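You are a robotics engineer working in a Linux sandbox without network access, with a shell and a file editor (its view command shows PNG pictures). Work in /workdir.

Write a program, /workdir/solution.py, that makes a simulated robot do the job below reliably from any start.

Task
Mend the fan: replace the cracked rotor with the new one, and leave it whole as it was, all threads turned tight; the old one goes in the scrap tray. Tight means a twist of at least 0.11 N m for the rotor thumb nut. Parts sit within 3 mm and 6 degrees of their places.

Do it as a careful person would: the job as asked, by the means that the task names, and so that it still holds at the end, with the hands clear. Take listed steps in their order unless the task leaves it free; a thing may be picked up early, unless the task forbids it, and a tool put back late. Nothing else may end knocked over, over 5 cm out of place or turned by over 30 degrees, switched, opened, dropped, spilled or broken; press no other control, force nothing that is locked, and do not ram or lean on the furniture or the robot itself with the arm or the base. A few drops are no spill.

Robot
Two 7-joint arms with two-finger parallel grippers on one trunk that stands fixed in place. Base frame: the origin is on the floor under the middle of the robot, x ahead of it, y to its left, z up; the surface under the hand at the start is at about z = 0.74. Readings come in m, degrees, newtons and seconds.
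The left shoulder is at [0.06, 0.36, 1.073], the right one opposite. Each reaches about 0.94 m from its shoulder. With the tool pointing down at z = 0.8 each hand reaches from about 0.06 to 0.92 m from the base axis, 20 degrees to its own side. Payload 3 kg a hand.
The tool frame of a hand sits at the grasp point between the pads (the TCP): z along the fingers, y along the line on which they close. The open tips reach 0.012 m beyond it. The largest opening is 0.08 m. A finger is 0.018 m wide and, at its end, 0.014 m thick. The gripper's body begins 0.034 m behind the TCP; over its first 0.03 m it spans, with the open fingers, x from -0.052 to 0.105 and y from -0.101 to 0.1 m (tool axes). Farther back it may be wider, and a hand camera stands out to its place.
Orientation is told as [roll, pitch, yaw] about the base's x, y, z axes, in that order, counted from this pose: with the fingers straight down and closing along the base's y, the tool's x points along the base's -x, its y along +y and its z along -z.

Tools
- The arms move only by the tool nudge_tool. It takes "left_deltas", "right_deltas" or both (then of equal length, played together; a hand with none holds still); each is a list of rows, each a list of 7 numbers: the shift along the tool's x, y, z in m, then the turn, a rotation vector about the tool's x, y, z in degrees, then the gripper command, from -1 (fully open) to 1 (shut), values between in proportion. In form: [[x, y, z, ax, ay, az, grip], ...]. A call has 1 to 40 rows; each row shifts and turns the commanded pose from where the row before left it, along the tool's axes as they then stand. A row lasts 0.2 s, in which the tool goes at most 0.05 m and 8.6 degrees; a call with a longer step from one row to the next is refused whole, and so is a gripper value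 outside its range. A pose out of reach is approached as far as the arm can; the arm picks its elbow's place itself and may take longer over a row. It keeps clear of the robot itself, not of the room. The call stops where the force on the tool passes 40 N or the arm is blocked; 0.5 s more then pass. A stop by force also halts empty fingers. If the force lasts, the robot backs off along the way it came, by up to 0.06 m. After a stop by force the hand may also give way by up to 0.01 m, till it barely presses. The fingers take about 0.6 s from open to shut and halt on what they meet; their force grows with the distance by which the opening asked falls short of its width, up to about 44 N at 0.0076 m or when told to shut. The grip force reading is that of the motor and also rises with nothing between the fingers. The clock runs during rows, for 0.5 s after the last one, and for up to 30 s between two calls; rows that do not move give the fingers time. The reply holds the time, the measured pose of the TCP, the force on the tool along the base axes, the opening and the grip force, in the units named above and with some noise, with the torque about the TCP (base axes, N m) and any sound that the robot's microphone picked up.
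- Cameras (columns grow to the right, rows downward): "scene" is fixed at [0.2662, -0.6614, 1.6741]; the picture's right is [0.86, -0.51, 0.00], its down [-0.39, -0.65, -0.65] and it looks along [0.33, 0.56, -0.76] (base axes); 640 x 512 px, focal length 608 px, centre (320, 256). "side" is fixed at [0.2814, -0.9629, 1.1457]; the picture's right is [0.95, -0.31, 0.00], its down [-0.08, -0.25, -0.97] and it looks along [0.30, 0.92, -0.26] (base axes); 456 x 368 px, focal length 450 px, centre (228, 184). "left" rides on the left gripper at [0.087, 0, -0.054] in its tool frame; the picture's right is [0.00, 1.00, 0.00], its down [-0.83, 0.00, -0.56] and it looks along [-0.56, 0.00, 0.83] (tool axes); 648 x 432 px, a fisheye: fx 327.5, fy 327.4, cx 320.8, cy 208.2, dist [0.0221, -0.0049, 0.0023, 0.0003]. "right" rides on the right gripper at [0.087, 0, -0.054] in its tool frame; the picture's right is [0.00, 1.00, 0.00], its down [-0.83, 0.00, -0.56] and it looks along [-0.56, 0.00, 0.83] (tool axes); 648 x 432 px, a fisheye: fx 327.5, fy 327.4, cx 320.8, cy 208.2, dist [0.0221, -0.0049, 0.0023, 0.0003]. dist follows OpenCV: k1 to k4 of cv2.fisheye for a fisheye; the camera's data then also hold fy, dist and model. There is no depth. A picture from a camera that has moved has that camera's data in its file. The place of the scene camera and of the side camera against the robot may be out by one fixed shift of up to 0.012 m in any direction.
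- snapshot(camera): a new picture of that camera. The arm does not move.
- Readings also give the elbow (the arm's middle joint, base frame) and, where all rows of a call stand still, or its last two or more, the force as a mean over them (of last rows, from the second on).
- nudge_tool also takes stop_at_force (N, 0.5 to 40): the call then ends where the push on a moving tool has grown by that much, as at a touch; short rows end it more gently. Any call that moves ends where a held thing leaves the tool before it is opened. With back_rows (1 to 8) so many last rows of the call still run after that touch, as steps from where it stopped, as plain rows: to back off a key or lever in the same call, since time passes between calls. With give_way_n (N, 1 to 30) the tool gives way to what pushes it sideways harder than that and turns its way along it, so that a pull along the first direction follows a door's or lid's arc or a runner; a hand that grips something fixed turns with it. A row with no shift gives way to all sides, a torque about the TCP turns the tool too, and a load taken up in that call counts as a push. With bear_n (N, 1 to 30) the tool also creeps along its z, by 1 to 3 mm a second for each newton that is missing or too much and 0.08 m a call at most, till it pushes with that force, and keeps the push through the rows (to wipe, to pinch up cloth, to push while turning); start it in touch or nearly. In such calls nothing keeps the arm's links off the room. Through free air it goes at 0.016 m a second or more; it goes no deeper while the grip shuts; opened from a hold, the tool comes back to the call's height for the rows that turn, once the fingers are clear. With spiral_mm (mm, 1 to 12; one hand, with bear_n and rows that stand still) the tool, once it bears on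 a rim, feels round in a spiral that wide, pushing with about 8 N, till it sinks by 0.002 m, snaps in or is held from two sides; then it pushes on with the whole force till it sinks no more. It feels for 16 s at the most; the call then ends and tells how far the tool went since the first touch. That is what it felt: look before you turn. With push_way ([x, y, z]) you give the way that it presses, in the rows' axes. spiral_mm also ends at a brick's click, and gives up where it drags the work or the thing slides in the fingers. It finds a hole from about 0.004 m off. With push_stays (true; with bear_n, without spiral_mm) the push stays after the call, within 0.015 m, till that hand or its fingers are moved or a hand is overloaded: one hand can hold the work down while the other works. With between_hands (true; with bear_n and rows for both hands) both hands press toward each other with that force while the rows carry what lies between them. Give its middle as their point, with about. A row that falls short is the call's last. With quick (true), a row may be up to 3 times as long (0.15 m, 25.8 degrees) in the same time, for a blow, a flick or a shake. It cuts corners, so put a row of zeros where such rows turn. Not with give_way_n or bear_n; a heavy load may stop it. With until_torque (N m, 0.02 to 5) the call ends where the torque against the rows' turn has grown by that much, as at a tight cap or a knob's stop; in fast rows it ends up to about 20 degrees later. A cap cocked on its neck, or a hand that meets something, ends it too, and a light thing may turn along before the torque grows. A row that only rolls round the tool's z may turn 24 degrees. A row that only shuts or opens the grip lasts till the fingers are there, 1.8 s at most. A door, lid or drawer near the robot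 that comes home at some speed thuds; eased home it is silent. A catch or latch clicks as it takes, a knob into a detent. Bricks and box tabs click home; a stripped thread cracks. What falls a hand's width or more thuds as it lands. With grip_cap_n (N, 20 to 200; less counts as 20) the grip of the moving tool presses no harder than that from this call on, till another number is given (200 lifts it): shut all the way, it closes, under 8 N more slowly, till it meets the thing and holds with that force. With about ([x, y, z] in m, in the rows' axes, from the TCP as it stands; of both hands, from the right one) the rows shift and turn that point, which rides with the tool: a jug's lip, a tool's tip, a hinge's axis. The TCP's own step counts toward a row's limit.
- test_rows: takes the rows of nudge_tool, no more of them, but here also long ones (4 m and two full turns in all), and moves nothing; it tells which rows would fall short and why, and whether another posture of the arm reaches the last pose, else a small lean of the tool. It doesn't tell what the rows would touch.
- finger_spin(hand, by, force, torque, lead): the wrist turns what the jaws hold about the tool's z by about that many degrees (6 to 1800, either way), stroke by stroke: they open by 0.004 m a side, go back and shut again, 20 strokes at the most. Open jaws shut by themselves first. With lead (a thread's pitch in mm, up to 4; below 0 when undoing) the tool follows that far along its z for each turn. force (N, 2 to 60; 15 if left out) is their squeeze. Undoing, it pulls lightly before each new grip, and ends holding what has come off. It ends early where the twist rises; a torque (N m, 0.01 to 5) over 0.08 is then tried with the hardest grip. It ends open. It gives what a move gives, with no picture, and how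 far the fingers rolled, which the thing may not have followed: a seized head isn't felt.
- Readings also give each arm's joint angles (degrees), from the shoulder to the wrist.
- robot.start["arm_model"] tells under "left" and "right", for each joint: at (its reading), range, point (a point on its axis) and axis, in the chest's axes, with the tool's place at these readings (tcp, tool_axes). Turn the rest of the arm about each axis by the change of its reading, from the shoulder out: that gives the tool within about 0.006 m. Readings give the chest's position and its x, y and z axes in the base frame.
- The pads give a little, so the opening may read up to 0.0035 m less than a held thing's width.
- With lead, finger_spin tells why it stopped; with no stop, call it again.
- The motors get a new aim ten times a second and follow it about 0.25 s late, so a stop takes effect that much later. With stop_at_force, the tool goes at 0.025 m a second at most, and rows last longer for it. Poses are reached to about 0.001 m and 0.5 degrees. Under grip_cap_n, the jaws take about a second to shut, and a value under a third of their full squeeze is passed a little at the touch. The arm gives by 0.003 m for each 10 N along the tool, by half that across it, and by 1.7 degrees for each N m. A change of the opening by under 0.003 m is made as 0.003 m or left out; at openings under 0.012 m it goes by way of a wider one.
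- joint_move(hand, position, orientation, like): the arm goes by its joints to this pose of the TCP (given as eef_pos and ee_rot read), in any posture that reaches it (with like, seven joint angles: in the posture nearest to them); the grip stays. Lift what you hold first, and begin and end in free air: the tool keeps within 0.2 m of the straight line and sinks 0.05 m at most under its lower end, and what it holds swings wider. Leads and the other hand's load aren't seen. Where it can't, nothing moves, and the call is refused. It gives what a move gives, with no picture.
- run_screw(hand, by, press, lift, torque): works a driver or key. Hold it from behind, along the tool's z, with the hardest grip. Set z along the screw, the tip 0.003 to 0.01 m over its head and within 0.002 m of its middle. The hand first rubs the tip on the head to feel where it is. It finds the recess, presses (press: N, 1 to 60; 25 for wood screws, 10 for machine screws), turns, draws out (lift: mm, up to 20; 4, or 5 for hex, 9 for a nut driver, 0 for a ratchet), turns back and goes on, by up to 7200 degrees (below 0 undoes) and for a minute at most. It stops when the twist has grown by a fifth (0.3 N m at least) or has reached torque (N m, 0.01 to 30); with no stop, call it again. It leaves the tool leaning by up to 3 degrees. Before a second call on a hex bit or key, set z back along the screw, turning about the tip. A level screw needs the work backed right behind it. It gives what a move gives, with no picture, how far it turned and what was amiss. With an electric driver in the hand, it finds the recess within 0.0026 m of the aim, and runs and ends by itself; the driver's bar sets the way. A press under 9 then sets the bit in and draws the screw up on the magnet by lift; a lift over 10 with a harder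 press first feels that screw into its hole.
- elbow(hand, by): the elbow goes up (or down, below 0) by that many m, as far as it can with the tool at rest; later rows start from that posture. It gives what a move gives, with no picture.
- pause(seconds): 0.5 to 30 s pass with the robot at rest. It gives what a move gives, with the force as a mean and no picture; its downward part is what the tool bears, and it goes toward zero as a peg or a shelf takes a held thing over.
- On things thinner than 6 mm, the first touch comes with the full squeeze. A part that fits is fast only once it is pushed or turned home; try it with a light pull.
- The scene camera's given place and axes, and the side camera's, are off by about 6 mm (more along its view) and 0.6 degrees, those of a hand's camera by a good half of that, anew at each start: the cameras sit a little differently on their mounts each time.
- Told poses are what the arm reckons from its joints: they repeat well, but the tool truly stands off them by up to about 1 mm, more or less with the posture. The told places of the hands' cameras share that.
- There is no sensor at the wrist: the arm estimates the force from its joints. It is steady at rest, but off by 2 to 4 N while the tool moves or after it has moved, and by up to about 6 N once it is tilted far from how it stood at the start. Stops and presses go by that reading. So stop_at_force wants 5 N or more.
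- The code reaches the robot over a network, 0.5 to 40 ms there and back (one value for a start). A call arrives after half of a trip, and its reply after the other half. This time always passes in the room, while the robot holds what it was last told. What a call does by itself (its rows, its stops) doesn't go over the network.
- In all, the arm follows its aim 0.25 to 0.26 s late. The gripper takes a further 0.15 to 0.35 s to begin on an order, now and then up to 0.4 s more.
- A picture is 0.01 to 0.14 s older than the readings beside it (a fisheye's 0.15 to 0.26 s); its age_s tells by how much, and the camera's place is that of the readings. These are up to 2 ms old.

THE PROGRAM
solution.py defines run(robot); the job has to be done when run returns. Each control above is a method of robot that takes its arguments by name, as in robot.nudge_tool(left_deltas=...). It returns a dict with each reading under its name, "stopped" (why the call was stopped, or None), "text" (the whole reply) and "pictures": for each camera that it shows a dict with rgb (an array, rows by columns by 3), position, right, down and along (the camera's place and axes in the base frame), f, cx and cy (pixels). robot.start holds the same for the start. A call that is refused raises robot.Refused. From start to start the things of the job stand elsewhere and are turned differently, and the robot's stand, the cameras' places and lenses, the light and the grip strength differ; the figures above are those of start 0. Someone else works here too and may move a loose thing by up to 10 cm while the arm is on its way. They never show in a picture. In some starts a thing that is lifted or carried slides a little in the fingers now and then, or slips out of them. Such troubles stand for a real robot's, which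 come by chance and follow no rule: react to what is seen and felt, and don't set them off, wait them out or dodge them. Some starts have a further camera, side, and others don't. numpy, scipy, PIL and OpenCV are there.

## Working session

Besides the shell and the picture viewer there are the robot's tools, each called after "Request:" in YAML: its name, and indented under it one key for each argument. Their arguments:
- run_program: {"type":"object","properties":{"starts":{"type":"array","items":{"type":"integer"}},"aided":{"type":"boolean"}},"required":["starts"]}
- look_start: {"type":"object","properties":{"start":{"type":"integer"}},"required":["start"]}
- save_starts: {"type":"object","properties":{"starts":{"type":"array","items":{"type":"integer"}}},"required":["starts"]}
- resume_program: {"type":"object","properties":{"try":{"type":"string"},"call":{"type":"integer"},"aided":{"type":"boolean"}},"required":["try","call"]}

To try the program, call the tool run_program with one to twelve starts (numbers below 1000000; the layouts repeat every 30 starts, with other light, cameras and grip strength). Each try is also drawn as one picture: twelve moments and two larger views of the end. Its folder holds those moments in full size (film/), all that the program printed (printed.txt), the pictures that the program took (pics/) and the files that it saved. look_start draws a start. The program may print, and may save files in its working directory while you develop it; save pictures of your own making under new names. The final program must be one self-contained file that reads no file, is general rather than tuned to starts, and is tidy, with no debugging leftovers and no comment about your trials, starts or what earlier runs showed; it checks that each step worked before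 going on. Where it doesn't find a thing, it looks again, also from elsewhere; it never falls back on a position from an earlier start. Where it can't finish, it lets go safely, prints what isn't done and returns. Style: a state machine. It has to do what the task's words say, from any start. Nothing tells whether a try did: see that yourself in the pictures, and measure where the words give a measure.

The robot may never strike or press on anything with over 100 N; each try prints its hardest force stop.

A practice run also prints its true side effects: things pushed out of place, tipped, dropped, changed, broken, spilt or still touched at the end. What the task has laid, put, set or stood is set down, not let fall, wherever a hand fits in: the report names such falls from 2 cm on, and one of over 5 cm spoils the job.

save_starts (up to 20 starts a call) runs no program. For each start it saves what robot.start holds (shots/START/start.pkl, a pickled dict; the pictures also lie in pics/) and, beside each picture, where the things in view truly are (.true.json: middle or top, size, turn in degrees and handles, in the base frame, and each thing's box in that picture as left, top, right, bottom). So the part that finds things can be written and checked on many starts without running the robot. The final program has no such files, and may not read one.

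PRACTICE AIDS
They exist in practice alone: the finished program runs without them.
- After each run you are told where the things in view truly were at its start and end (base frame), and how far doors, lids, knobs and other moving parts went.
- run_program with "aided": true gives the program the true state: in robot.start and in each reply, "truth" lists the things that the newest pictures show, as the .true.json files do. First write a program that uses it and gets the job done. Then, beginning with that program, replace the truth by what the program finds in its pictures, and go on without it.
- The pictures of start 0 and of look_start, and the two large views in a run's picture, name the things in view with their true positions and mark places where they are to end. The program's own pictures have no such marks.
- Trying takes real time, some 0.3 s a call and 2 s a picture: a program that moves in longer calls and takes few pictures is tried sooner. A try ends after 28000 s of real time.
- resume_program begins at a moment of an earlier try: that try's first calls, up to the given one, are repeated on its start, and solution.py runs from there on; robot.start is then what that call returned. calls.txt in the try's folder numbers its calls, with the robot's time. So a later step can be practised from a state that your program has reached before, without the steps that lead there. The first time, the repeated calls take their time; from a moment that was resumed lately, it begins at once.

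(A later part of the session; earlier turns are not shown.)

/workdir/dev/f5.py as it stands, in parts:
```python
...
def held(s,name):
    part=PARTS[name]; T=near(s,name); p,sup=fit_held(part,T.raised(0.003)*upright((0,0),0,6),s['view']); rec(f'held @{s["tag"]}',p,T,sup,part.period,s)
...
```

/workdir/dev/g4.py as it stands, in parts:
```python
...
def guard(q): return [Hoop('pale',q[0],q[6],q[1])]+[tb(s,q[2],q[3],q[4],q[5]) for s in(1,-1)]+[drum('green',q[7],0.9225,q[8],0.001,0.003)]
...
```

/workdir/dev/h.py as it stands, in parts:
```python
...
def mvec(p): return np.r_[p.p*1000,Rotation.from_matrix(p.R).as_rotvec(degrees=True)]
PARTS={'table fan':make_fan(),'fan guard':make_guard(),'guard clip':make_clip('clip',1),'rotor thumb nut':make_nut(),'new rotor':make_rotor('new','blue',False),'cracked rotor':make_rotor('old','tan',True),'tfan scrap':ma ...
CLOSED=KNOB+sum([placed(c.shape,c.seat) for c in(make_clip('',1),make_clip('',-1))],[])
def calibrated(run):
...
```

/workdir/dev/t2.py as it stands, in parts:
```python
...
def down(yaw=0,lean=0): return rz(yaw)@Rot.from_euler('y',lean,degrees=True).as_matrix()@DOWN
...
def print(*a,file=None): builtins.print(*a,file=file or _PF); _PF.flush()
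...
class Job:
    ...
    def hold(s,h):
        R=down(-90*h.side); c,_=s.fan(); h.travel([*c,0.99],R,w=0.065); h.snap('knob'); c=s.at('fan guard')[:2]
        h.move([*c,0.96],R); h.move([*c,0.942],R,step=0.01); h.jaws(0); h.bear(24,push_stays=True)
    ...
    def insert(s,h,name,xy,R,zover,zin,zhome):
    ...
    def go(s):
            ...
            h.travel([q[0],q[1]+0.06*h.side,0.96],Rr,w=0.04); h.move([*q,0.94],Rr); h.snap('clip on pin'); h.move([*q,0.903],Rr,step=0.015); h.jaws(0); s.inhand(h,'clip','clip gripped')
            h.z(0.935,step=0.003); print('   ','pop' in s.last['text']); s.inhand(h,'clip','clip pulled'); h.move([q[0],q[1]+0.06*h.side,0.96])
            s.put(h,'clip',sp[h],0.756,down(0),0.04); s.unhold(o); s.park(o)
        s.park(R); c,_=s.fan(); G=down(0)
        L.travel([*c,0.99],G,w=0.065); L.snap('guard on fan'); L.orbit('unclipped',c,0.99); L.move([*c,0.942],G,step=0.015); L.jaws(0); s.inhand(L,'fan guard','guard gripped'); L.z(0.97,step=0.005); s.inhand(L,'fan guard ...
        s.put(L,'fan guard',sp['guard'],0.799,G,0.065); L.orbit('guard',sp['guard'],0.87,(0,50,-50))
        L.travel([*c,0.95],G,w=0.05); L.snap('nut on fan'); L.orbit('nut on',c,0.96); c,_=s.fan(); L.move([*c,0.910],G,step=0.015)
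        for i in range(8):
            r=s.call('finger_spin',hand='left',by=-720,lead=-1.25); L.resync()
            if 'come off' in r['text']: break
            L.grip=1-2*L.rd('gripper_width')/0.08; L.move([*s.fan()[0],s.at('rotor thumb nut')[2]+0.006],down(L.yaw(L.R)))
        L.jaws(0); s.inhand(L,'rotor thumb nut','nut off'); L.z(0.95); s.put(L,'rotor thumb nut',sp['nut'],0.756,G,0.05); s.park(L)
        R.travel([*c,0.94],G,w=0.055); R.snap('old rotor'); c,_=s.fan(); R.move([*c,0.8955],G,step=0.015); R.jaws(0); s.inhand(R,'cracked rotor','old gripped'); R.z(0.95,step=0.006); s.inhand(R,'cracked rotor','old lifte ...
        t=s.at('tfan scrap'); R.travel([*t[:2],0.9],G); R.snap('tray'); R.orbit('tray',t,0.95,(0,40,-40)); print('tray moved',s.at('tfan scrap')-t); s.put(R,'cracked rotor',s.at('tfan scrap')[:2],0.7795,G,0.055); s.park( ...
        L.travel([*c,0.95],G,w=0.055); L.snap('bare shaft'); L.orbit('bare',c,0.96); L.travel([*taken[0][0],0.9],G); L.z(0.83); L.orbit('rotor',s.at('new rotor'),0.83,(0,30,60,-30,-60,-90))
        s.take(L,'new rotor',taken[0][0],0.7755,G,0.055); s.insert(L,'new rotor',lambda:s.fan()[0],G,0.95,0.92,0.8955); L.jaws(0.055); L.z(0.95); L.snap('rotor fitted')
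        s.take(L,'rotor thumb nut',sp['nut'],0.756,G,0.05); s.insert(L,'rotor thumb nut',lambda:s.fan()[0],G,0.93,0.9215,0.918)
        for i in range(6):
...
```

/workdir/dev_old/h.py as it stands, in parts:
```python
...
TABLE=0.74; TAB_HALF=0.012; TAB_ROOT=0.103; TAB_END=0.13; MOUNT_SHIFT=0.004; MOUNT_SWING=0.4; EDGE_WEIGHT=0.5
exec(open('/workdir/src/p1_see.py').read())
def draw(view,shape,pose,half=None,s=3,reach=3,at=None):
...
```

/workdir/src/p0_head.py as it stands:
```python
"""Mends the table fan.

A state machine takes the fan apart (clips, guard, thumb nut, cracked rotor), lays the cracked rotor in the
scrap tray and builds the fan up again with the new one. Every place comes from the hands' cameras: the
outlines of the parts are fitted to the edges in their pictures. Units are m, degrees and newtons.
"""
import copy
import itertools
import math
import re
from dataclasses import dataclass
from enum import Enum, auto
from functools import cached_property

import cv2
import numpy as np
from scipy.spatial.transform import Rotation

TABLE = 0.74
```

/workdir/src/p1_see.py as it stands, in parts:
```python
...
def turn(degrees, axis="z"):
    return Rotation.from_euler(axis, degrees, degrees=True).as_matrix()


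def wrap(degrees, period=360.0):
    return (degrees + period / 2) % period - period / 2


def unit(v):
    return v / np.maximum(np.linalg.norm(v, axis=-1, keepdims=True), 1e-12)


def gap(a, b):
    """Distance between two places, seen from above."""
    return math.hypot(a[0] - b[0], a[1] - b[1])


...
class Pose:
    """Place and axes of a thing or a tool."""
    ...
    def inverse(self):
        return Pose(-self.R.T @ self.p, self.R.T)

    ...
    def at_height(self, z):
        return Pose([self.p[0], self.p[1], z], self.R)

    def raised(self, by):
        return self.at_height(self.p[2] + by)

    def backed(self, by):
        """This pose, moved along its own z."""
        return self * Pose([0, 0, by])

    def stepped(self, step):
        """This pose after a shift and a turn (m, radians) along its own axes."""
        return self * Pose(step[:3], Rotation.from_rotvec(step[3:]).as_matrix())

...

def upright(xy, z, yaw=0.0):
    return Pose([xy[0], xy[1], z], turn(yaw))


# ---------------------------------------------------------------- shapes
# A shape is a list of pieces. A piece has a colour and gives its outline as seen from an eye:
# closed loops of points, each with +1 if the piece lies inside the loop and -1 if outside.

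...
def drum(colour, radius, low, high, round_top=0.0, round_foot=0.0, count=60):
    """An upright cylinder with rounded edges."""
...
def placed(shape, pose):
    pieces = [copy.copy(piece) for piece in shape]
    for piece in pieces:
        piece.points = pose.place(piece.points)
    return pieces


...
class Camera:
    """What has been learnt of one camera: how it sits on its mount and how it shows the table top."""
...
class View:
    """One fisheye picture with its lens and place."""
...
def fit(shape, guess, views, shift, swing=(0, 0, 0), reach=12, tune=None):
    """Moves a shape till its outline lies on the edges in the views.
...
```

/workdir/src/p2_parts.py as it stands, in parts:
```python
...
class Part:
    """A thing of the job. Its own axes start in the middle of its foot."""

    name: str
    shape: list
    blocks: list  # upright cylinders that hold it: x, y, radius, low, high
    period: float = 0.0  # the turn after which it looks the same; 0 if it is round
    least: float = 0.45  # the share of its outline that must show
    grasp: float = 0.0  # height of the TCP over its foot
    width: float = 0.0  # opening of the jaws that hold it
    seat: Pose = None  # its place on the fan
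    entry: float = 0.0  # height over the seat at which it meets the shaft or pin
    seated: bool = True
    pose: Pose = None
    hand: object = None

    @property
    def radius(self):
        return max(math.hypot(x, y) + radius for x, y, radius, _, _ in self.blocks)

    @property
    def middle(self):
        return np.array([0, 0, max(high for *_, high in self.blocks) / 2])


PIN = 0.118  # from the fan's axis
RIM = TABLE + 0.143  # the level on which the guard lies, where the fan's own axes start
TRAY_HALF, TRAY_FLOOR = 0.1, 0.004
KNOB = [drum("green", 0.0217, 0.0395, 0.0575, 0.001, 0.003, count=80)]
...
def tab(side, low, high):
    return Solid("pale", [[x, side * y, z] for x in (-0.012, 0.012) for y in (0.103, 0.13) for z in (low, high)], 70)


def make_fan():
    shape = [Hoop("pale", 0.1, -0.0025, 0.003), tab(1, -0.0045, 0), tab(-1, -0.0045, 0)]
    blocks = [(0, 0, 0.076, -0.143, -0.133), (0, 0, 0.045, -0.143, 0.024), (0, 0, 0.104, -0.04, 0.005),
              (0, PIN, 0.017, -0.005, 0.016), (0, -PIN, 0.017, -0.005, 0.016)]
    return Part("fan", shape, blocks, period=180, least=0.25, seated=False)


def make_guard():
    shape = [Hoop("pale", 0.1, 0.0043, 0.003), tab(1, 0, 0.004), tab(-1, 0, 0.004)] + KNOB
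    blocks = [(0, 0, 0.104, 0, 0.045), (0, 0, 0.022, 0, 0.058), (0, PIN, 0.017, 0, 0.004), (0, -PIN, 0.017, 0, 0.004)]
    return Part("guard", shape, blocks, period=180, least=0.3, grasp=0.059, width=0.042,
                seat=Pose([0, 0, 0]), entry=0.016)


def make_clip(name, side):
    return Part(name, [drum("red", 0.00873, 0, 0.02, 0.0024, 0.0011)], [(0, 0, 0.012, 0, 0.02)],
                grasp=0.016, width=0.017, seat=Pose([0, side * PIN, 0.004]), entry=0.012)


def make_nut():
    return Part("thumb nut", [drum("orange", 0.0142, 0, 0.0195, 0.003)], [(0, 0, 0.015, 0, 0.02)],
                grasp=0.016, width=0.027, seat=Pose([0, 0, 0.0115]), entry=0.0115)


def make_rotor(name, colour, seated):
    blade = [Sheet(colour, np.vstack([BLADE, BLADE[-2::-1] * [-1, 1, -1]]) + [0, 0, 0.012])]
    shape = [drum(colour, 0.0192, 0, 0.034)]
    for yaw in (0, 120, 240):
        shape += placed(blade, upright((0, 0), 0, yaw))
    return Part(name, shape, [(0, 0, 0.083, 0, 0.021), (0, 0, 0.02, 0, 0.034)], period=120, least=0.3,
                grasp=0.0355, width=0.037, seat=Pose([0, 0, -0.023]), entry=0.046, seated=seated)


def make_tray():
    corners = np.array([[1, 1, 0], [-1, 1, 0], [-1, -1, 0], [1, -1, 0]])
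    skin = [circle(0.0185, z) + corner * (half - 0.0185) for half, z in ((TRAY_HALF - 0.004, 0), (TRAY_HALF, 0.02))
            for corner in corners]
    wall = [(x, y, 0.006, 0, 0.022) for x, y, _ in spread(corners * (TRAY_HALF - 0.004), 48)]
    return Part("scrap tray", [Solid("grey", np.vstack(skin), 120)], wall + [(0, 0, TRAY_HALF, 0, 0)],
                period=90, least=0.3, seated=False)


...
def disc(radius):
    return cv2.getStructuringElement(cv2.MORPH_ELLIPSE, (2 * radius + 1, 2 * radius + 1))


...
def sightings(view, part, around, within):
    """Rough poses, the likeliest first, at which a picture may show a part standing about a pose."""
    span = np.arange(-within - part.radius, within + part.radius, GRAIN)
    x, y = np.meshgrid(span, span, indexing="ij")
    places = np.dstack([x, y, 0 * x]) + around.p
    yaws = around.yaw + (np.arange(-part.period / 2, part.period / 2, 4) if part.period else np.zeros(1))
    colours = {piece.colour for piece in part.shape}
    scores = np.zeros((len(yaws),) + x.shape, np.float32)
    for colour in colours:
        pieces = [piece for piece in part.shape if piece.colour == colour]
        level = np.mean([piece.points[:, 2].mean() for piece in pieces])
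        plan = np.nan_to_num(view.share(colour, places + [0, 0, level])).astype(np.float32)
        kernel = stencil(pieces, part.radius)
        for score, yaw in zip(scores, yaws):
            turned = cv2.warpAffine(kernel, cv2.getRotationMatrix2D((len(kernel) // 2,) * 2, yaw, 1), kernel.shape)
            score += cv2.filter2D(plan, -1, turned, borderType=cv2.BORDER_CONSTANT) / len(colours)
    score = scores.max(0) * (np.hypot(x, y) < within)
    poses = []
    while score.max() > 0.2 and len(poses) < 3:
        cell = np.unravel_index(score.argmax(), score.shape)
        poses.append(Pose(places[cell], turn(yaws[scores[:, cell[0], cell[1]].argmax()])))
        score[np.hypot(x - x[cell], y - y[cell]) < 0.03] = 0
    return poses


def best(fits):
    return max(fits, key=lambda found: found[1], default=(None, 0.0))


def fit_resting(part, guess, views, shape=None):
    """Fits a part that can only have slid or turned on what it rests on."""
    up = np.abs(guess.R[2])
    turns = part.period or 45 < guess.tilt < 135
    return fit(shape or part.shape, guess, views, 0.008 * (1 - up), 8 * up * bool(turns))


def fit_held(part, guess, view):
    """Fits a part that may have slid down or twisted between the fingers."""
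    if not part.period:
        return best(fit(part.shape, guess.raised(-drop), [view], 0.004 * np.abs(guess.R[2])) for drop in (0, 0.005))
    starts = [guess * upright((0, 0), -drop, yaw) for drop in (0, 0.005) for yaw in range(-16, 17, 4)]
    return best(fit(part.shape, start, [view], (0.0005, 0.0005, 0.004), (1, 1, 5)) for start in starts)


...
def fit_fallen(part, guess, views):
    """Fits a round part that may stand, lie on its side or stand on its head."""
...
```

View /workdir/dev/m.png

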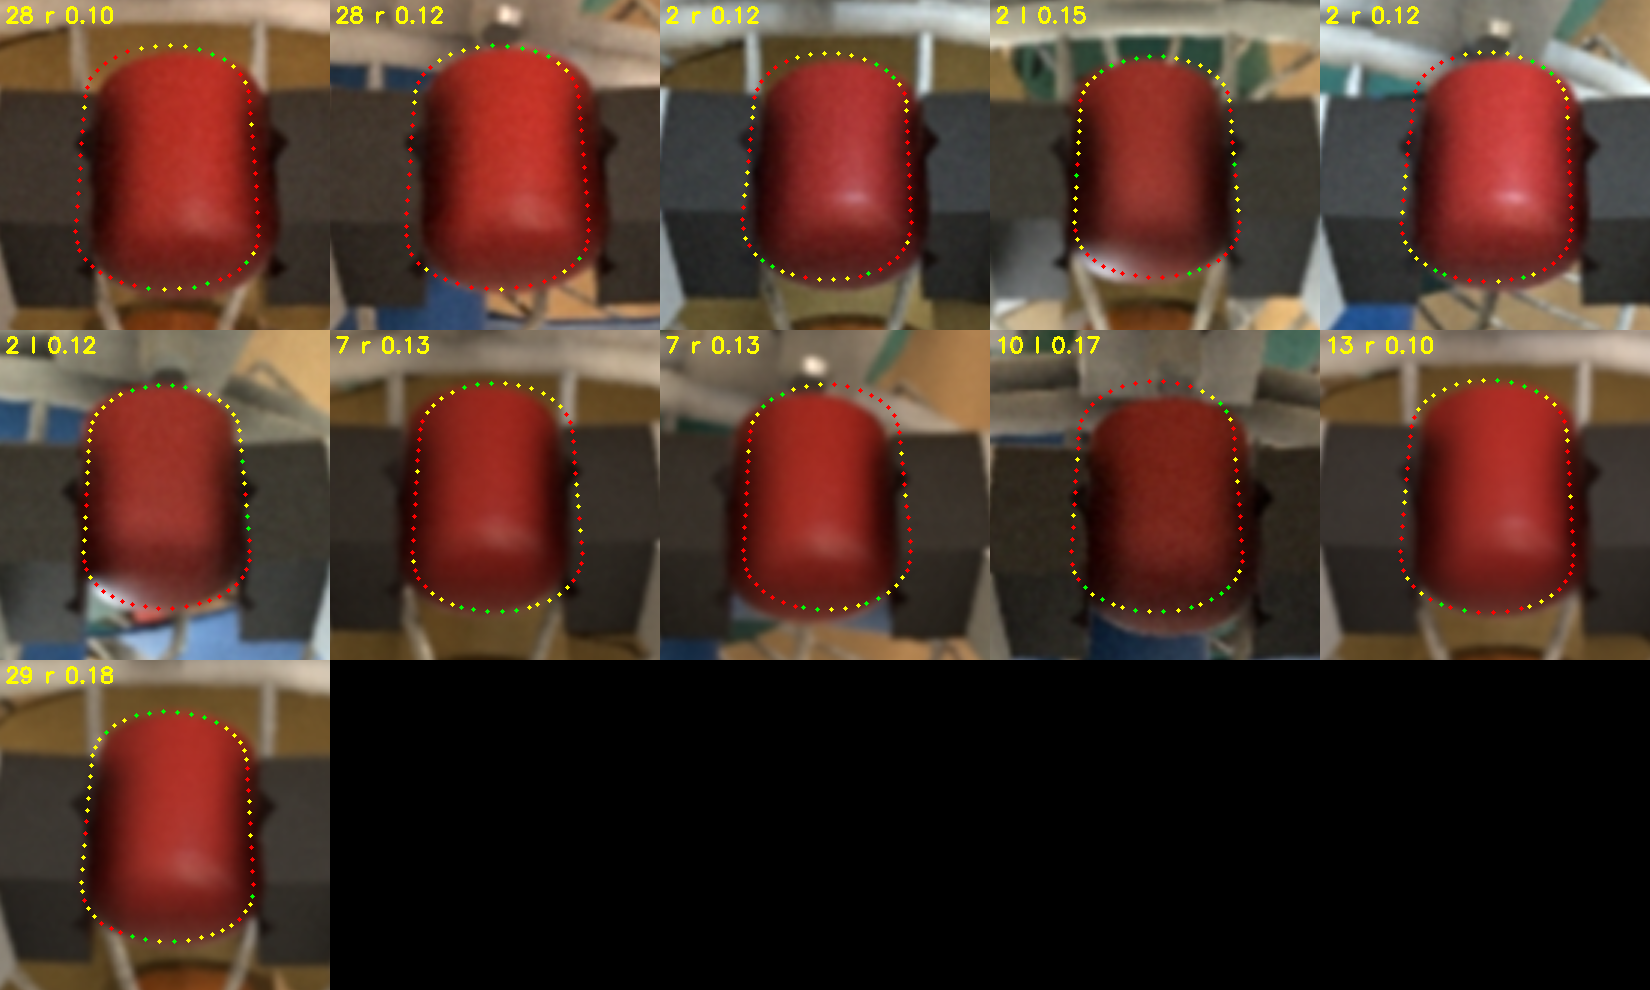

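```bash
cd /workdir; python - <<'EOF'
s=open('src/p2_parts.py').read()
s=s.replace('''        return best(fit(part.shape, guess.raised(-drop), [view], 0.004 * np.abs(guess.R[2])) for drop in (0, 0.005))''',
'''        shift = 0.0003 + 0.004 * np.abs(guess.R[2])
        return best(fit(part.shape, guess.raised(-drop), [view], shift) for drop in (0, 0.005))''')
s=s.replace("len(poses) < 3:","len(poses) < 5:")
s=s.replace('''    width: float = 0.0  # opening''','''    turns: int = 15  # the hand may take it at yaws this far apart
    width: float = 0.0  # opening''')
s=s.replace("least=0.3, grasp=0.059, width=0.042,","least=0.25, grasp=0.059, turns=360, width=0.042,")
s=s.replace("grasp=0.0355, width=0.037, seat","grasp=0.0355, turns=120, width=0.037, seat").replace("period=120, least=0.3,","period=120, least=0.2,")
s=s.replace("period=180, least=0.25, seated=False","period=180, least=0.2, seated=False").replace("period=90, least=0.3,","period=90, least=0.2,")
s=s.replace("seat=Pose([0, side * PIN, 0.004])","seat=upright((0, side * PIN), 0.004, -90 * side)")
s=s.replace("    least: float = 0.45","    least: float = 0.35")
open('src/p2_parts.py','w').write(s)
s=open('src/p1_see.py').read()
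a=s.index("    def backed(self"); b=s.index("    def stepped(")
s=s[:a]+s[b:]
s=s.replace('''def upright(xy, z, yaw=0.0):
    return Pose([xy[0], xy[1], z], turn(yaw))
''','''def upright(xy, z, yaw=0.0):
    return Pose([xy[0], xy[1], z], turn(yaw))


def leaning(place, yaw, lean):
    return Pose(place, turn(yaw) @ turn(lean, "y"))
''')
open('src/p1_see.py','w').write(s)
EOF
cat > src/p3_hand.py <<'EOF'
# ---------------------------------------------------------------- arms

WRIST = 0.207  # from the TCP up to the wrist
NEAREST, FARTHEST = 0.25, 0.8  # reach of the wrist from the shoulder
STIFFNESS = 3300  # N/m along the tool
PLAY = 0.022  # by which the open jaws are wider than a part
BODY = np.array([[x, y, z] for x in np.linspace(-0.105, 0.052, 8) for y in np.linspace(-0.1, 0.1, 9)
                 for z in np.linspace(0.034, 0.154, 6) if x < -0.1 or x > 0.05 or abs(y) > 0.09 or z < 0.04])


class Trouble(Exception):
    """A step did not go as it should."""


class Hand:
    """One arm. Its poses are those of the TCP, with z up the hand and x pointing away from its camera."""

    TOOL = np.diag([-1.0, 1.0, -1.0])

    def __init__(self, robot, name, readings):
        self.robot, self.name, self.readings = robot, name, readings
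        self.side = 1 if name == "left" else -1
        model = robot.start["arm_model"][name]
        self.shoulder = np.add(robot.start["chest position"], model["point"][0])
        self.roll_range = model["range"][6]
        self.camera = Camera()
        self.opening = 0.08  # what the next rows ask of the jaws
        self.load = self.held = None  # the part that it carries, and that part's pose in the hand
        self.sounds = set()

    def reading(self, key):
        return self.readings[f"{self.name}_{key}"]

    @property
    def pose(self):
        return Pose(self.reading("eef_pos"), turn(self.reading("ee_rot"), "xyz"))

    @property
    def width(self):
        return self.reading("gripper_width")

    @property
    def push(self):
        return self.reading("wrist_force")[2]

    @property
    def lost_load(self):
        return self.load is not None and self.width < self.load.width - 0.006

    def hull(self, opening=None):
        """Points on the gripper and on what it carries."""
        half = (opening or self.opening or self.width) / 2
        fingers = [[x, side * (half + out), z] for x in (-0.009, 0.009) for side in (1, -1)
                   for out, z in ((0, -0.012), (0.014, -0.012), (0.03, 0.015))]
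        load = [self.held.place(piece.points[::6]) for piece in self.load.shape] if self.load else []
        return np.vstack([BODY, fingers, *load])

    def depth(self, pose):
        """How far the lowest point of the hand and its load lies under the TCP at a pose."""
        return -(self.hull() @ pose.R[2]).min()

    def bearing(self, place):
        return math.degrees(math.atan2(place[1] - self.shoulder[1], place[0] - self.shoulder[0]))

    def roll(self, pose, near=None):
        """About what the last joint reads at a pose."""
        near = np.mean(self.roll_range) if near is None else near
        return near + wrap(self.side * (pose.yaw - self.bearing(pose.p)) - near)

    def reaches(self, pose):
        wrist = pose.place([0, 0, WRIST]) - self.shoulder
        return (NEAREST < math.hypot(*wrist[:2]) and np.linalg.norm(wrist) < FARTHEST
                and self.roll_range[0] + 20 < self.roll(pose) < self.roll_range[1] - 20)

    def way(self, start, goal, step=0.03):
        """Poses along the straight way from one to another; the wrist rolls round the side that it can."""
        now = self.roll(start, self.reading("joint angles")[6])
        spin = self.side * (self.roll(goal) - now) + wrap(self.bearing(goal.p) - self.bearing(start.p))
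        if abs(wrap(spin)) < 15:
            spin = wrap(spin)
        lean = Rotation.from_matrix(start.R.T @ turn(-spin) @ goal.R).as_rotvec(degrees=True)
        count = math.ceil(max(1, np.linalg.norm(goal.p - start.p) / step, (abs(spin) + np.linalg.norm(lean)) / 8))
        return [Pose(start.p + share * (goal.p - start.p),
                     turn(share * spin) @ start.R @ Rotation.from_rotvec(share * lean, degrees=True).as_matrix())
                for share in np.linspace(0, 1, count + 1)]

    def rows(self, poses):
        steps = [a.inverse() * b for a, b in zip(poses, poses[1:])]
        return [[*(self.TOOL @ step.p).tolist(),
                 *(self.TOOL @ Rotation.from_matrix(step.R).as_rotvec(degrees=True)).tolist(),
                 1 - 2 * self.opening / 0.08] for step in steps]

    def rest(self, count):
        return self.rows([Pose([0, 0, 0])] * (count + 1))

    def call(self, control, **arguments):
        try:
            reply = getattr(self.robot, control)(**arguments)
        except self.robot.Refused as refusal:
            raise Trouble(f"{control} was refused: {refusal}") from refusal
        self.readings.update(reply)
        for sounds in re.findall(r"heard: (.*)", reply["text"]):
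            self.sounds.update(re.findall(r"\w+", sounds))
        return reply

    def can_go(self, pose):
        """Asks the robot whether the arm gets to a pose from above."""
        above = pose.raised(0.1)
        rows = self.rows(self.way(self.pose, above, 0.1)[:-1:2] + [above, pose])
        return "fall short" not in self.call("test_rows", **{f"{self.name}_deltas": rows})["text"]

    def play(self, rows, **options):
        """Plays rows and tells whether one of the options ended them; any other stop is trouble."""
        for first in range(0, len(rows), 40):
            reply = self.call("nudge_tool", **{f"{self.name}_deltas": rows[first:first + 40]}, **options)
            stop = reply["stopped"] or ""
            if self.lost_load or "left the tool" in stop:
                raise Trouble(f"the {self.name} hand has lost its hold")
            if "out of reach" in reply["text"]:
                raise Trouble(f"the {self.name} hand fell short")
            if stop and (not options or "its limit" in stop):
                raise Trouble(f"the {self.name} hand was stopped: {stop}")
            if stop:
                return True
        return False

    def move(self, goal, step=0.03):
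        self.play(self.rows(self.way(self.pose, goal, step)))

    def rise(self, by, step=0.015):
        self.move(self.pose.raised(by), step)

    def misses(self, goal, shift=0.0006, swing=0.4):
        miss = self.pose.inverse() * goal
        return np.linalg.norm(miss.p) > shift or miss.tilt > swing or abs(miss.yaw) > swing

    def settle(self, goal):
        """Moves to a pose nearby and takes out what the arm misses it by."""
        for _ in range(3):
            if self.misses(goal):
                self.move(goal, 0.01)

    def feel(self, goal):
        """Moves slowly toward a pose and tells whether it met something on the way."""
        return self.play(self.rows(self.way(self.pose, goal, 0.004)), stop_at_force=6)

    def raise_elbow(self):
        """Brings back an elbow that has swung aside, where it could meet the other arm or the things."""
        out = unit((self.pose.place([0, 0, WRIST]) - self.shoulder)[:2])
        elbow = self.reading("elbow") - self.shoulder
        if abs(out[0] * elbow[1] - out[1] * elbow[0]) > 0.09:
            self.call("elbow", hand=self.name, by=0.3)

    def jaws(self, opening):
        self.opening = opening
        self.play(self.rest(1))

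    def take(self, part):
        """Notes that the shut jaws carry a part from now on."""
        self.load, self.held = part, self.pose.inverse() * part.pose
        if not part.period and self.held.tilt < 10:
            self.held = Pose(self.held.p)
        part.seated = False

    def let_go(self):
        """Takes off the push that the arm still bears down with, and opens."""
        self.play(self.rest(2))
        for _ in range(4):
            if self.push > 6:
                self.rise((self.push - 2) / STIFFNESS, 0.004)
        if self.load:
            self.load.pose = self.pose * self.held
        self.load = None
        self.jaws(min(self.width + PLAY, 0.08))

    def look(self):
        self.play(self.rest(2))
        return View(self.call("snapshot", camera=self.name)["pictures"][self.name], self.camera)
EOF
cat > src/p4_bench.py <<'EOF'
# ---------------------------------------------------------------- the table

TALL = TABLE + 0.27  # how high a thing that isn't known may stand
CELL = 0.01
X, Y = np.mgrid[0.1:1.3:CELL, -0.9:0.9:CELL]


class Bench:
    """What is known of the table: where it is bare, and which things stand on it."""

    def __init__(self, things):
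        self.things = things
        self.known = np.zeros(X.shape, np.uint8)
        self.inland = self.airy = np.zeros(X.shape)

    def learn(self, view):
        bare = np.nan_to_num(view.share("wood", np.dstack([X, Y, np.full_like(X, TABLE)]))) > 0.5
        self.note(cv2.morphologyEx(bare.astype(np.uint8), cv2.MORPH_OPEN, disc(1)))

    def account_for(self, thing):
        """Counts the patch that a thing hides as known."""
        self.note(np.hypot(X - thing.pose.p[0], Y - thing.pose.p[1]) < thing.radius + 0.02)

    def note(self, patch):
        """Keeps each cell's distance from the unknown: inland for things, airy for hands, which may pass the edge."""
        self.known |= patch
        known = cv2.morphologyEx(self.known, cv2.MORPH_CLOSE, disc(3))
        before_edge = X < X[known > 0].min(initial=X.max()) + 0.04
        self.inland, self.airy = (CELL * cv2.distanceTransform(cells, cv2.DIST_L2, 5)
                                  for cells in (known, known | before_edge))

    @staticmethod
    def cell(places):
        index = np.round((np.asarray(places)[..., :2] - [X[0, 0], Y[0, 0]]) / CELL).astype(int)
        return tuple(np.moveaxis(np.clip(index, 0, np.array(X.shape) - 1), -1, 0))

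    def blocks(self, without):
        """The cylinders of all things: x, y and z of the middle, radius and half the height."""
        return np.array([[*thing.pose.place([x, y, (low + high) / 2]), radius, (high - low) / 2]
                         for thing in self.things if thing.pose and thing not in without
                         for x, y, radius, low, high in thing.blocks]).reshape(-1, 5).T

    def clearance(self, points, *without):
        """How near these points come to a thing or to what isn't known."""
        x, y, z, radius, half = self.blocks(without)
        beside = np.hypot(points[:, :1] - x, points[:, 1:2] - y) - radius
        over = np.abs(points[:, 2:] - z) - half
        unknown = np.maximum(self.airy[self.cell(points)] - CELL, points[:, 2] - TALL)
        return np.maximum(beside, over).min(initial=unknown.min())

    def room(self, *without):
        """How much bare table there is round each cell."""
        x, y, _, radius, _ = self.blocks(without)
        return np.minimum(self.inland, (np.hypot(X[..., None] - x, Y[..., None] - y) - radius).min(-1))
EOF
cat > src/p5_skills.py <<'EOF'
# ---------------------------------------------------------------- handling things

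SAFE = TABLE + 0.07  # nothing loose stands this high; below it the hands feel their way
LOOKOUT = TALL + 0.05
NOSE_DOWN, NOSE_UP = 45, -25  # how far a hand can lean with its fingertips at the table
PITCH = 1.25  # of the nut's thread, in mm


class Fitter:
    """Both hands, what they know of the things, and the moves that the steps are made of."""

    def __init__(self, robot):
        readings = dict(robot.start)
        self.hands = [Hand(robot, name, readings) for name in ("right", "left")]
        self.fan, self.guard, self.nut, self.tray = make_fan(), make_guard(), make_nut(), make_tray()
        self.old, self.new = make_rotor("cracked rotor", "tan", True), make_rotor("new rotor", "blue", False)
        self.clips = [make_clip(hand) for hand in self.hands]
        self.parts = [*self.clips, self.guard, self.nut, self.old, self.new]
        self.bench = Bench([self.fan, self.tray, *self.parts])

    # getting about

    def other(self, hand):
        return self.hands[hand is self.hands[0]]

    @property
    def centre(self):
        """The middle of the work: at the fan, or ahead of the robot while the fan isn't found."""
        return upright(self.fan.pose.p if self.fan.pose else (0.52, 0), TABLE)

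    def serves(self, hand, pose):
        """Whether a hand reaches a pose without getting in the way of the other."""
        return hand.reaches(pose) and hand.side * (pose.p[1] - self.centre.p[1]) > -0.22

    def clearance(self, hand, poses, *without, opening=None):
        hull = hand.hull(opening)
        return self.bench.clearance(np.vstack([pose.place(hull) for pose in poses]), hand.load, *without)

    def cross(self, hand, goal):
        """Takes a hand to a pose, over whatever stands between."""
        start = hand.pose
        if not hand.misses(goal, 0.003, 1):
            return
        lowest = max(min(start.p[2], goal.p[2]), SAFE + hand.depth(start))
        for level in np.arange(lowest, max(lowest, LOOKOUT) + 0.02, 0.02):
            ends = [pose.at_height(max(pose.p[2], level)) for pose in (start, goal)]
            if self.clearance(hand, hand.way(*ends)) > 0.02 or not hand.reaches(ends[1].raised(0.02)):
                break
        for pose in ends:
            if hand.misses(pose, 0.003, 1):
                hand.move(pose)
        hand.raise_elbow()
        if hand.misses(goal, 0.003, 1):
            hand.move(goal)

    def park(self, hand):
        x, y, _ = self.centre.p
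        self.cross(hand, upright((min(x, 0.5), y + 0.48 * hand.side), LOOKOUT))

    def travel(self, hand, goal):
        """Takes a hand to a pose, once the other is out of the way or at work."""
        if self.other(hand).opening:
            self.park(self.other(hand))
        self.cross(hand, goal)

    def hover(self, hand, pose):
        return pose.at_height(max(pose.p[2] + 0.045, SAFE + hand.depth(pose)))

    # looking

    def look(self, hand, pose=None):
        if pose:
            self.travel(hand, pose)
        view = hand.look()
        self.bench.learn(view)
        return view

    def tour(self, hands, stops=4):
        """Pictures from high over the table, one place after another."""
        for hand in hands:
            for x, y, yaw in ((-0.1, 0.22, 0), (-0.03, 0.48, -90), (0, 0.18, -160), (0.1, 0.3, -30))[:stops]:
                pose = self.centre * upright((x, y * hand.side), LOOKOUT - TABLE, yaw * hand.side)
                if hand.reaches(pose):
                    yield self.look(hand, pose)

    def anywhere(self, view, part, level=TABLE):
        """Places all over the table at which a picture shows a part."""
        fits = [fit_resting(part, guess, [view]) for guess in sightings(view, part, self.centre.at_height(level), 0.75)]
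        return [pose for pose, support in fits if support > (1.5 * part.least if part.period else 0.25)]

    def nearby(self, view, part, around):
        """Where a picture shows a part that stands at a pose or has been moved from there, if it does."""
        stayed, support = fit_resting(part, around, [view])
        moved = [fit_resting(part, guess, [view]) for guess in sightings(view, part, around, 0.12)[:2]]
        pose, support = best([(stayed, support + 0.05)] + moved)
        return pose if support > part.least + 0.05 else None

    def confirm(self, view, part, within):
        """Measures a part anew, if a picture shows it this near to where it is thought to be."""
        pose, support = fit_resting(part, part.pose, [view], KNOB if part is self.guard else None)
        if support < part.least or gap(pose.p, part.pose.p) > within:
            return False
        part.pose = pose
        return True

    def fan_as_it_is(self):
        if not self.guard.seated:
            return self.fan
        clips = [piece for clip in self.clips if clip.seated for piece in placed(clip.shape, clip.seat)]
        return replace(self.fan, shape=self.guard.shape + clips)

    def place_fan(self, pose):
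        for part in self.parts:
            if part.seated:
                part.pose = pose * (self.fan.pose.inverse() * part.pose if part.pose else part.seat)
        self.fan.pose = pose

    def fan_stays(self, view):
        """Measures the fan anew and tells whether it stands where it stood."""
        before = self.fan.pose
        pose = self.nearby(view, self.fan_as_it_is(), before)
        if pose:
            self.place_fan(pose)
        return pose is not None and gap(pose.p, before.p) < 0.01

    def find_fan(self):
        for view in self.tour(self.hands[::-1]):
            for pose in self.anywhere(view, self.fan_as_it_is(), RIM):
                self.place_fan(pose)
                self.bench.account_for(self.fan)
                return
        raise Trouble("the fan is not to be seen")

    def see_fan(self, hand):
        """Goes over the fan with an empty hand and measures it."""
        for attempt in range(4):
            view = self.look(hand, self.fan.pose.raised(0.105 if self.guard.seated else 0.075))
            if self.fan_stays(view):
                return view
            if attempt == 1:
                self.find_fan()
        raise Trouble("the fan can't be measured")

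    def calibrate(self, hand):
        """Learns how a camera sits on its mount from the knob and the clips, seen from four sides."""
        self.see_fan(hand)
        views = [self.look(hand, self.fan.pose * upright((0, 0), 0.105, yaw * hand.side)) for yaw in (45, 0, -50, -120)]
        shape = [piece for piece in self.fan_as_it_is().shape if piece.colour != "pale"]
        pose, support = fit(shape, self.fan.pose, views, (0.01, 0.01, 0), (0, 0, 5), reach=16, tune=hand.camera)
        if support < 0.5:
            hand.camera.mount = Pose([0, 0, 0])
            raise Trouble(f"the {hand.name} camera's pictures of the fan disagree")
        self.place_fan(pose)

    def viewpoints(self, hand, part, around):
        """Poses from which a hand's camera has a free view of a place, the nearest in yaw first."""
        target = around.place(part.middle)
        for height in 0.12 + 0.6 * part.radius + np.array([0, 0.06, 0.12, 0.18]):
            for yaw in sorted(range(-180, 180, 30), key=abs):
                pose = upright(target, TABLE + height, around.yaw + yaw) * Pose([-0.05, 0, 0])
                sight = np.linspace(pose.place([-0.087, 0, 0.054]), target + [0, 0, 0.03], 20)
                if (self.serves(hand, pose) and self.clearance(hand, [pose]) > 0.02
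                        and self.bench.clearance(sight, part) > 0):
                    yield pose

    def examine(self, part, around):
        """Looks closely at a place on the table and tells whether the part is there; a round one from two sides."""
        around = upright(around.place(part.middle), TABLE, around.yaw)
        for hand in (part.hand, self.other(part.hand)):
            poses = self.viewpoints(hand, part, around)
            first = next(poses, None)
            if first is None:
                continue
            views = [self.look(hand, first)]
            if part.period:
                pose = self.nearby(views[0], part, around)
            else:
                guesses = [guess for guess in sightings(views[0], part, around, 0.12) if self.may_be(part, guess)]
                second = guesses and next((pose for pose in poses if 50 < abs(wrap(pose.yaw - first.yaw)) < 130), first)
                views += [self.look(hand, second)] if second else []
                pose, support = best(fit_fallen(part, guess, views) for guess in guesses[:2])
                pose = pose if support > 0.58 else None
            part.pose = pose or part.pose
            return pose is not None
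        return False

    def may_be(self, part, guess):
        """Whether a sighting lies on the table and is not that of the part's twin."""
        twins = [twin for twin in self.clips if part in self.clips and twin is not part and not twin.seated]
        return (all(gap(guess.p, twin.pose.place(twin.middle)) > 0.015 for twin in twins)
                and (part.period or self.bench.inland[self.bench.cell(guess.p)] > 0))

    def locate(self, part):
        """Finds a loose thing: where it was last seen, or else from all round the table."""
        if part.pose and any(self.examine(part, part.pose) for _ in range(2)):
            return
        for view in self.tour((part.hand, self.other(part.hand))):
            if any(self.may_be(part, guess) and self.examine(part, guess) for guess in self.anywhere(view, part)):
                return
        raise Trouble(f"the {part.name} is not to be seen")

    def find_on_fan(self, part):
        """Looks from two sides whether a part is on the fan, at its seat or not quite home."""
        part.seated = False
        self.travel(part.hand, self.fan.pose.raised(0.105))
        seat = self.fan.pose * part.seat
        views = [self.look(part.hand, self.fan.pose * upright((0, 0), 0.105, yaw)) for yaw in (-30, 30)]
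        guesses = [seat] + sightings(views[0], part, seat, 0.06)[:1]
        swing = (3, 3, 5) if part.period else (0, 0, 0)
        pose, support = best(fit(part.shape, guess.raised(height), views, (0.004, 0.004, 0.005), swing)
                             for guess in guesses for height in np.arange(0, part.entry + 0.004, 0.006))
        if support > part.least + 0.1:
            part.pose, part.seated = pose, True
        return part.seated

    def regard(self, hand):
        """Looks how the load sits between the fingers."""
        view = self.look(hand)
        hand.held = hand.pose.inverse() * fit_held(hand.load, hand.pose * hand.held, view)[0]
        return view

    # taking

    def straddle(self, hand, part, pose):
        """Brings the open jaws round a part; backs off and tells so if the part isn't there."""
        offset = part.pose.inverse() * pose
        hand.opening = part.width + PLAY
        hover = self.hover(hand, pose)
        if not self.confirm(self.look(hand, hover), part, 0.012):
            return False
        for _ in range(2):
            if hand.pose.p[2] > pose.p[2] + 0.003:
                hand.feel(part.pose * offset)
        if hand.pose.p[2] < pose.p[2] + 0.003 and self.confirm(self.look(hand), part, 0.004):
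            hand.settle((part.pose * offset).at_height(hand.pose.p[2]))
            return True
        hand.move(hover, 0.015)
        return False

    def grasp(self, hand, part, pose):
        """Shuts a hand on a part and tells whether it has it."""
        if not self.straddle(hand, part, pose):
            return False
        hand.jaws(0)
        if abs(hand.width - part.width) < 0.004:
            self.confirm(self.look(hand), part, 0.008)
            return True
        hand.jaws(part.width + PLAY)
        hand.move(self.hover(hand, pose), 0.015)
        return False

    def grasps(self, part):
        """Ways to take a part off the table, the best first: the hand's pose and its lean for setting it down."""
        if part.pose.tilt < 45:
            yaws = sorted({wrap(yaw) for yaw in range(0, 360, part.turns)}, key=abs)
            return [(part.pose * upright((0, 0), part.grasp, yaw), 0) for yaw in yaws]
        axis, lying = part.pose.R[:, 2], part.pose.tilt < 135
        place = part.pose.place(part.middle) + lying * 0.003 * axis
        place[2] += max(0.0157 - (part.width / 2 if lying else part.middle[2]), 0.003)
        heading = math.degrees(math.atan2(axis[1], axis[0]))
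        headings = [heading] if lying else range(0, 360, 30)
        turning = [(leaning(place, yaw + back, lean), end) for yaw in headings
                   for back, lean, end in ((0, NOSE_DOWN, NOSE_UP), (180, NOSE_UP, NOSE_DOWN))]
        moving = [(leaning(place, heading + yaw, lean), lean) for lean in (0, NOSE_UP) for yaw in (0, 180, 90, 270)]
        return turning + moving

    def choose_grasp(self, part):
        for hand, margin in itertools.product((part.hand, self.other(part.hand)), (0.02, 0.008, 0)):
            for pose, lean in self.grasps(part):
                way = [pose.raised(height) for height in np.arange(0, 0.1, 0.02)]
                if (self.serves(hand, pose) and self.clearance(hand, way, part, opening=part.width + PLAY) > margin
                        and (pose.tilt < 10 or hand.can_go(pose))):
                    return hand, pose, lean
        raise Trouble(f"there is no way to get at the {part.name}")

    def make_ready(self, part):
        """Sees to it that a loose part stands upright where its own hand gets at it; gives the pose to take it in."""
        for _ in range(8):
            self.locate(part)
            hand, pose, lean = self.choose_grasp(part)
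            if hand is part.hand and part.pose.tilt < 45:
                return pose
            if self.grasp(hand, part, pose):
                hand.take(part)
                self.put_aside(hand, lean)
        raise Trouble(f"the {part.name} can't be stood up")

    def fetch(self, part):
        for _ in range(4):
            if self.grasp(part.hand, part, self.make_ready(part)):
                part.hand.take(part)
                return
        raise Trouble(f"the {part.name} can't be picked up")

    def steady(self, hand):
        """Holds the fan down by the knob of its guard, with the back of the hand to the other's clip."""
        self.see_fan(hand)
        if not self.grasp(hand, self.guard, self.guard.pose * upright((0, 0), self.guard.grasp, -90 * hand.side)):
            raise Trouble("the knob can't be gripped")
        hand.play(hand.rest(8), bear_n=24, push_stays=True)

    def beside_pin(self, clip):
        """Where a hand waits, turned as it works on its clip, while the other is at the knob."""
        return self.fan.pose * clip.seat * Pose([-0.11, 0, 0.06])

    def centre_on_nut(self, hand):
        """Sets the open jaws straight round the nut and gives the nut's height over its seat."""
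        hand.opening = self.nut.width + PLAY
        view = self.look(hand)
        self.fan_stays(view)
        seat = self.fan.pose * self.nut.seat
        guess = seat.at_height(hand.pose.p[2] - self.nut.grasp)
        pose, support = best(fit(self.nut.shape, guess.raised(up), [view], (0.0003, 0.0003, 0.004)) for up in (-0.004, 0, 0.004))
        if support < 0.25:
            raise Trouble("the thumb nut is not on the shaft")
        self.nut.pose = seat.at_height(pose.p[2])
        hand.settle(self.nut.pose.raised(self.nut.grasp))
        return pose.p[2] - seat.p[2]

    def spin_nut(self, hand, by, **options):
        """Turns the nut stroke by stroke and gives what the robot says of it."""
        hand.load, self.nut.seated = None, True
        return hand.call("finger_spin", hand=hand.name, by=by, lead=math.copysign(PITCH, by), **options)["text"]

    def unscrew(self, hand):
        for _ in range(7):
            if "come off" in self.spin_nut(hand, -720):
                hand.jaws(0)
                self.nut.pose = hand.pose * Pose([0, 0, -self.nut.grasp])
                return
            self.centre_on_nut(hand)
        raise Trouble("the thumb nut won't come off")

    def take_off(self, part):
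        """Takes a part off the fan. For a clip, the other hand stays on the knob."""
        hand = part.hand
        if part in self.clips:
            self.steady(self.other(hand))
            self.travel(hand, self.beside_pin(part))
        else:
            self.see_fan(hand)
        reach = self.straddle if part is self.nut else self.grasp
        if not reach(hand, part, part.pose * Pose([0, 0, part.grasp])):
            raise Trouble(f"the {part.name} can't be gripped on the fan")
        if part is self.nut:
            self.unscrew(hand)
        hand.take(part)
        hand.rise(part.entry + 0.015, 0.004)
        if part in self.clips:
            hand.move(self.beside_pin(part))

    def take(self, part):
        if part.seated:
            self.take_off(part)
        else:
            self.fetch(part)

    # putting

    def lower(self, hand, level):
        """Lowers a load till it meets something, and gives the height over a level at which it does."""
        for _ in range(2):
            hand.feel(hand.pose.at_height(level + hand.depth(hand.pose) - 0.005))
            if hand.pose.p[2] - hand.depth(hand.pose) < level + 0.003:
                break
            self.regard(hand)
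        return hand.pose.p[2] - hand.depth(hand.pose) - level

    def withdraw(self, hand):
        hand.let_go()
        hand.rise(0.05)

    def set_down(self, hand, level):
        """Stands the load on what lies under it, if that is at the level expected."""
        start = hand.pose
        if self.lower(hand, level) > 0.005:
            hand.move(start, 0.015)
            return False
        self.withdraw(hand)
        return True

    def free_places(self, hand, part):
        """Places to set a part down, the best first: bare, away from the fan and the edges, and in easy reach."""
        x, y = X - self.centre.p[0], Y - self.centre.p[1]
        room = np.minimum(self.bench.room(part), np.minimum(x + 0.23, 0.68 - np.abs(y)))
        for item, user in [(self.guard, self.guard.hand)] * self.guard.seated + [(part, hand)]:
            spare = room - item.radius
            reach = np.maximum(*(np.abs(np.hypot(X - h.shoulder[0], Y - h.shoulder[1]) - 0.5) for h in (user, item.hand)))
            merit = (np.minimum(spare, 0.08) + 0.7 * np.minimum(np.hypot(x, y), 0.27 + 0.3 * item.radius)
                     - 0.1 * np.hypot(x, y) - 0.5 * np.maximum(reach - 0.13, 0))
            cells = np.argsort(np.where(spare > 0.005, -merit, np.inf), axis=None)[:np.sum(spare > 0.005)]
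            if len(cells):
                room = np.minimum(room, np.hypot(X - X.flat[cells[0]], Y - Y.flat[cells[0]]) - item.radius)
        return np.column_stack([X.flat[cells], Y.flat[cells]])[:1500:5]

    def choose_place(self, hand, lean, spurned):
        part = hand.load
        yaws = sorted(range(-180, 180, 15), key=abs)
        for margin, place in itertools.product((0.02, 0.003), self.free_places(hand, part)):
            if any(gap(place, other) < 0.08 for other in spurned) or not self.serves(part.hand, upright(place, SAFE)):
                continue
            for yaw in yaws:
                pose = leaning([*place, TABLE], hand.pose.yaw + yaw, lean)
                pose = pose.raised(hand.depth(pose))
                if (self.serves(hand, pose) and self.clearance(hand, [pose], opening=part.width + PLAY) > margin
                        and (lean == 0 or hand.can_go(pose))):
                    return pose
        raise Trouble(f"there is no room for the {part.name}")

    def put_aside(self, hand, lean=0):
        """Stands the load on a free part of the table."""
        spurned = []
        for _ in range(3):
            pose = self.choose_place(hand, lean, spurned)
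            self.travel(hand, self.hover(hand, pose))
            self.regard(hand)
            if self.set_down(hand, TABLE):
                return
            spurned.append(pose.p)
        raise Trouble(f"the {hand.load.name} can't be set down")

    def over_seat(self, hand, height):
        return (self.fan.pose * hand.load.seat).raised(height) * hand.held.inverse()

    def aim(self, hand):
        """Measures the load and its seat in one picture, and tells whether the fan has stayed where it was."""
        view = self.regard(hand)
        if hand.load not in self.clips:
            return self.fan_stays(view)
        pose, support = fit([tab(hand.side, -0.0045, 0.004)], self.fan.pose, [view], (0.003, 0.003, 0))
        if support > 0.25:
            self.place_fan(pose)
        return support > 0.25

    def offer(self, hand, rest=0.0):
        """Lowers the load over its shaft or pins till it rests at this height over its seat."""
        part = hand.load
        for _ in range(3):
            self.travel(hand, self.over_seat(hand, part.entry + 0.025))
            if self.aim(hand):
                break
        else:
            raise Trouble(f"the seat of the {part.name} is not to be seen")
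        hand.settle(self.over_seat(hand, part.entry + 0.006))
        level = (self.fan.pose * part.seat).p[2] + rest
        if self.lower(hand, level) > 0.004:
            hand.play(hand.rest(8), bear_n=8, spiral_mm=4)
            if self.lower(hand, level) > 0.004:
                raise Trouble(f"the {part.name} won't go on")

    def leave_on_fan(self, hand):
        part = hand.load
        self.withdraw(hand)
        part.seated = True
EOF
cat > src/p6_job.py <<'EOF'
# ---------------------------------------------------------------- the state machine

class State(Enum):
    SURVEY = "look the table over"
    PULL_CLIPS = "pull the clips off"
    LIFT_GUARD = "lift the guard off"
    UNDO_NUT = "undo the thumb nut"
    SCRAP_ROTOR = "lay the cracked rotor in the scrap tray"
    FIT_ROTOR = "put the new rotor on"
    FIT_NUT = "screw the thumb nut on"
    TIGHTEN_NUT = "tighten the thumb nut"
    FIT_GUARD = "put the guard on"
    FIT_CLIPS = "push the clips on"
    CHECK = "check the work"
    RECOVER = "put things in order"
    FINISH = "take the hands away"


TRIES = 5  # of one step


class Job(Fitter):
    """Has one method for each state. Each checks its work, and raises Trouble if that isn't right."""

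    def __init__(self, robot):
        super().__init__(robot)
        self.todo = [state for state in State if state not in (State.RECOVER, State.FINISH)]
        self.snapped = []  # clips that are home again
        self.in_work = None  # the part whose place is in doubt if there is trouble

    def run(self):
        state, failures = State.SURVEY, Counter()
        while state is not State.FINISH:
            try:
                getattr(self, state.name.lower())()
                if state in self.todo:
                    self.todo.remove(state)
                self.in_work = None
                state = self.todo[0] if self.todo else State.FINISH
            except Trouble as trouble:
                print(f"Trouble trying to {state.value}: {trouble}.")
                failures[self.todo[0]] += 1
                state = State.RECOVER if failures[self.todo[0]] < TRIES else State.FINISH
        self.finish()

    def survey(self):
        self.find_fan()
        for hand in self.hands[::-1]:
            for view in self.tour([hand], stops=2):
                for thing in (self.new, self.tray):
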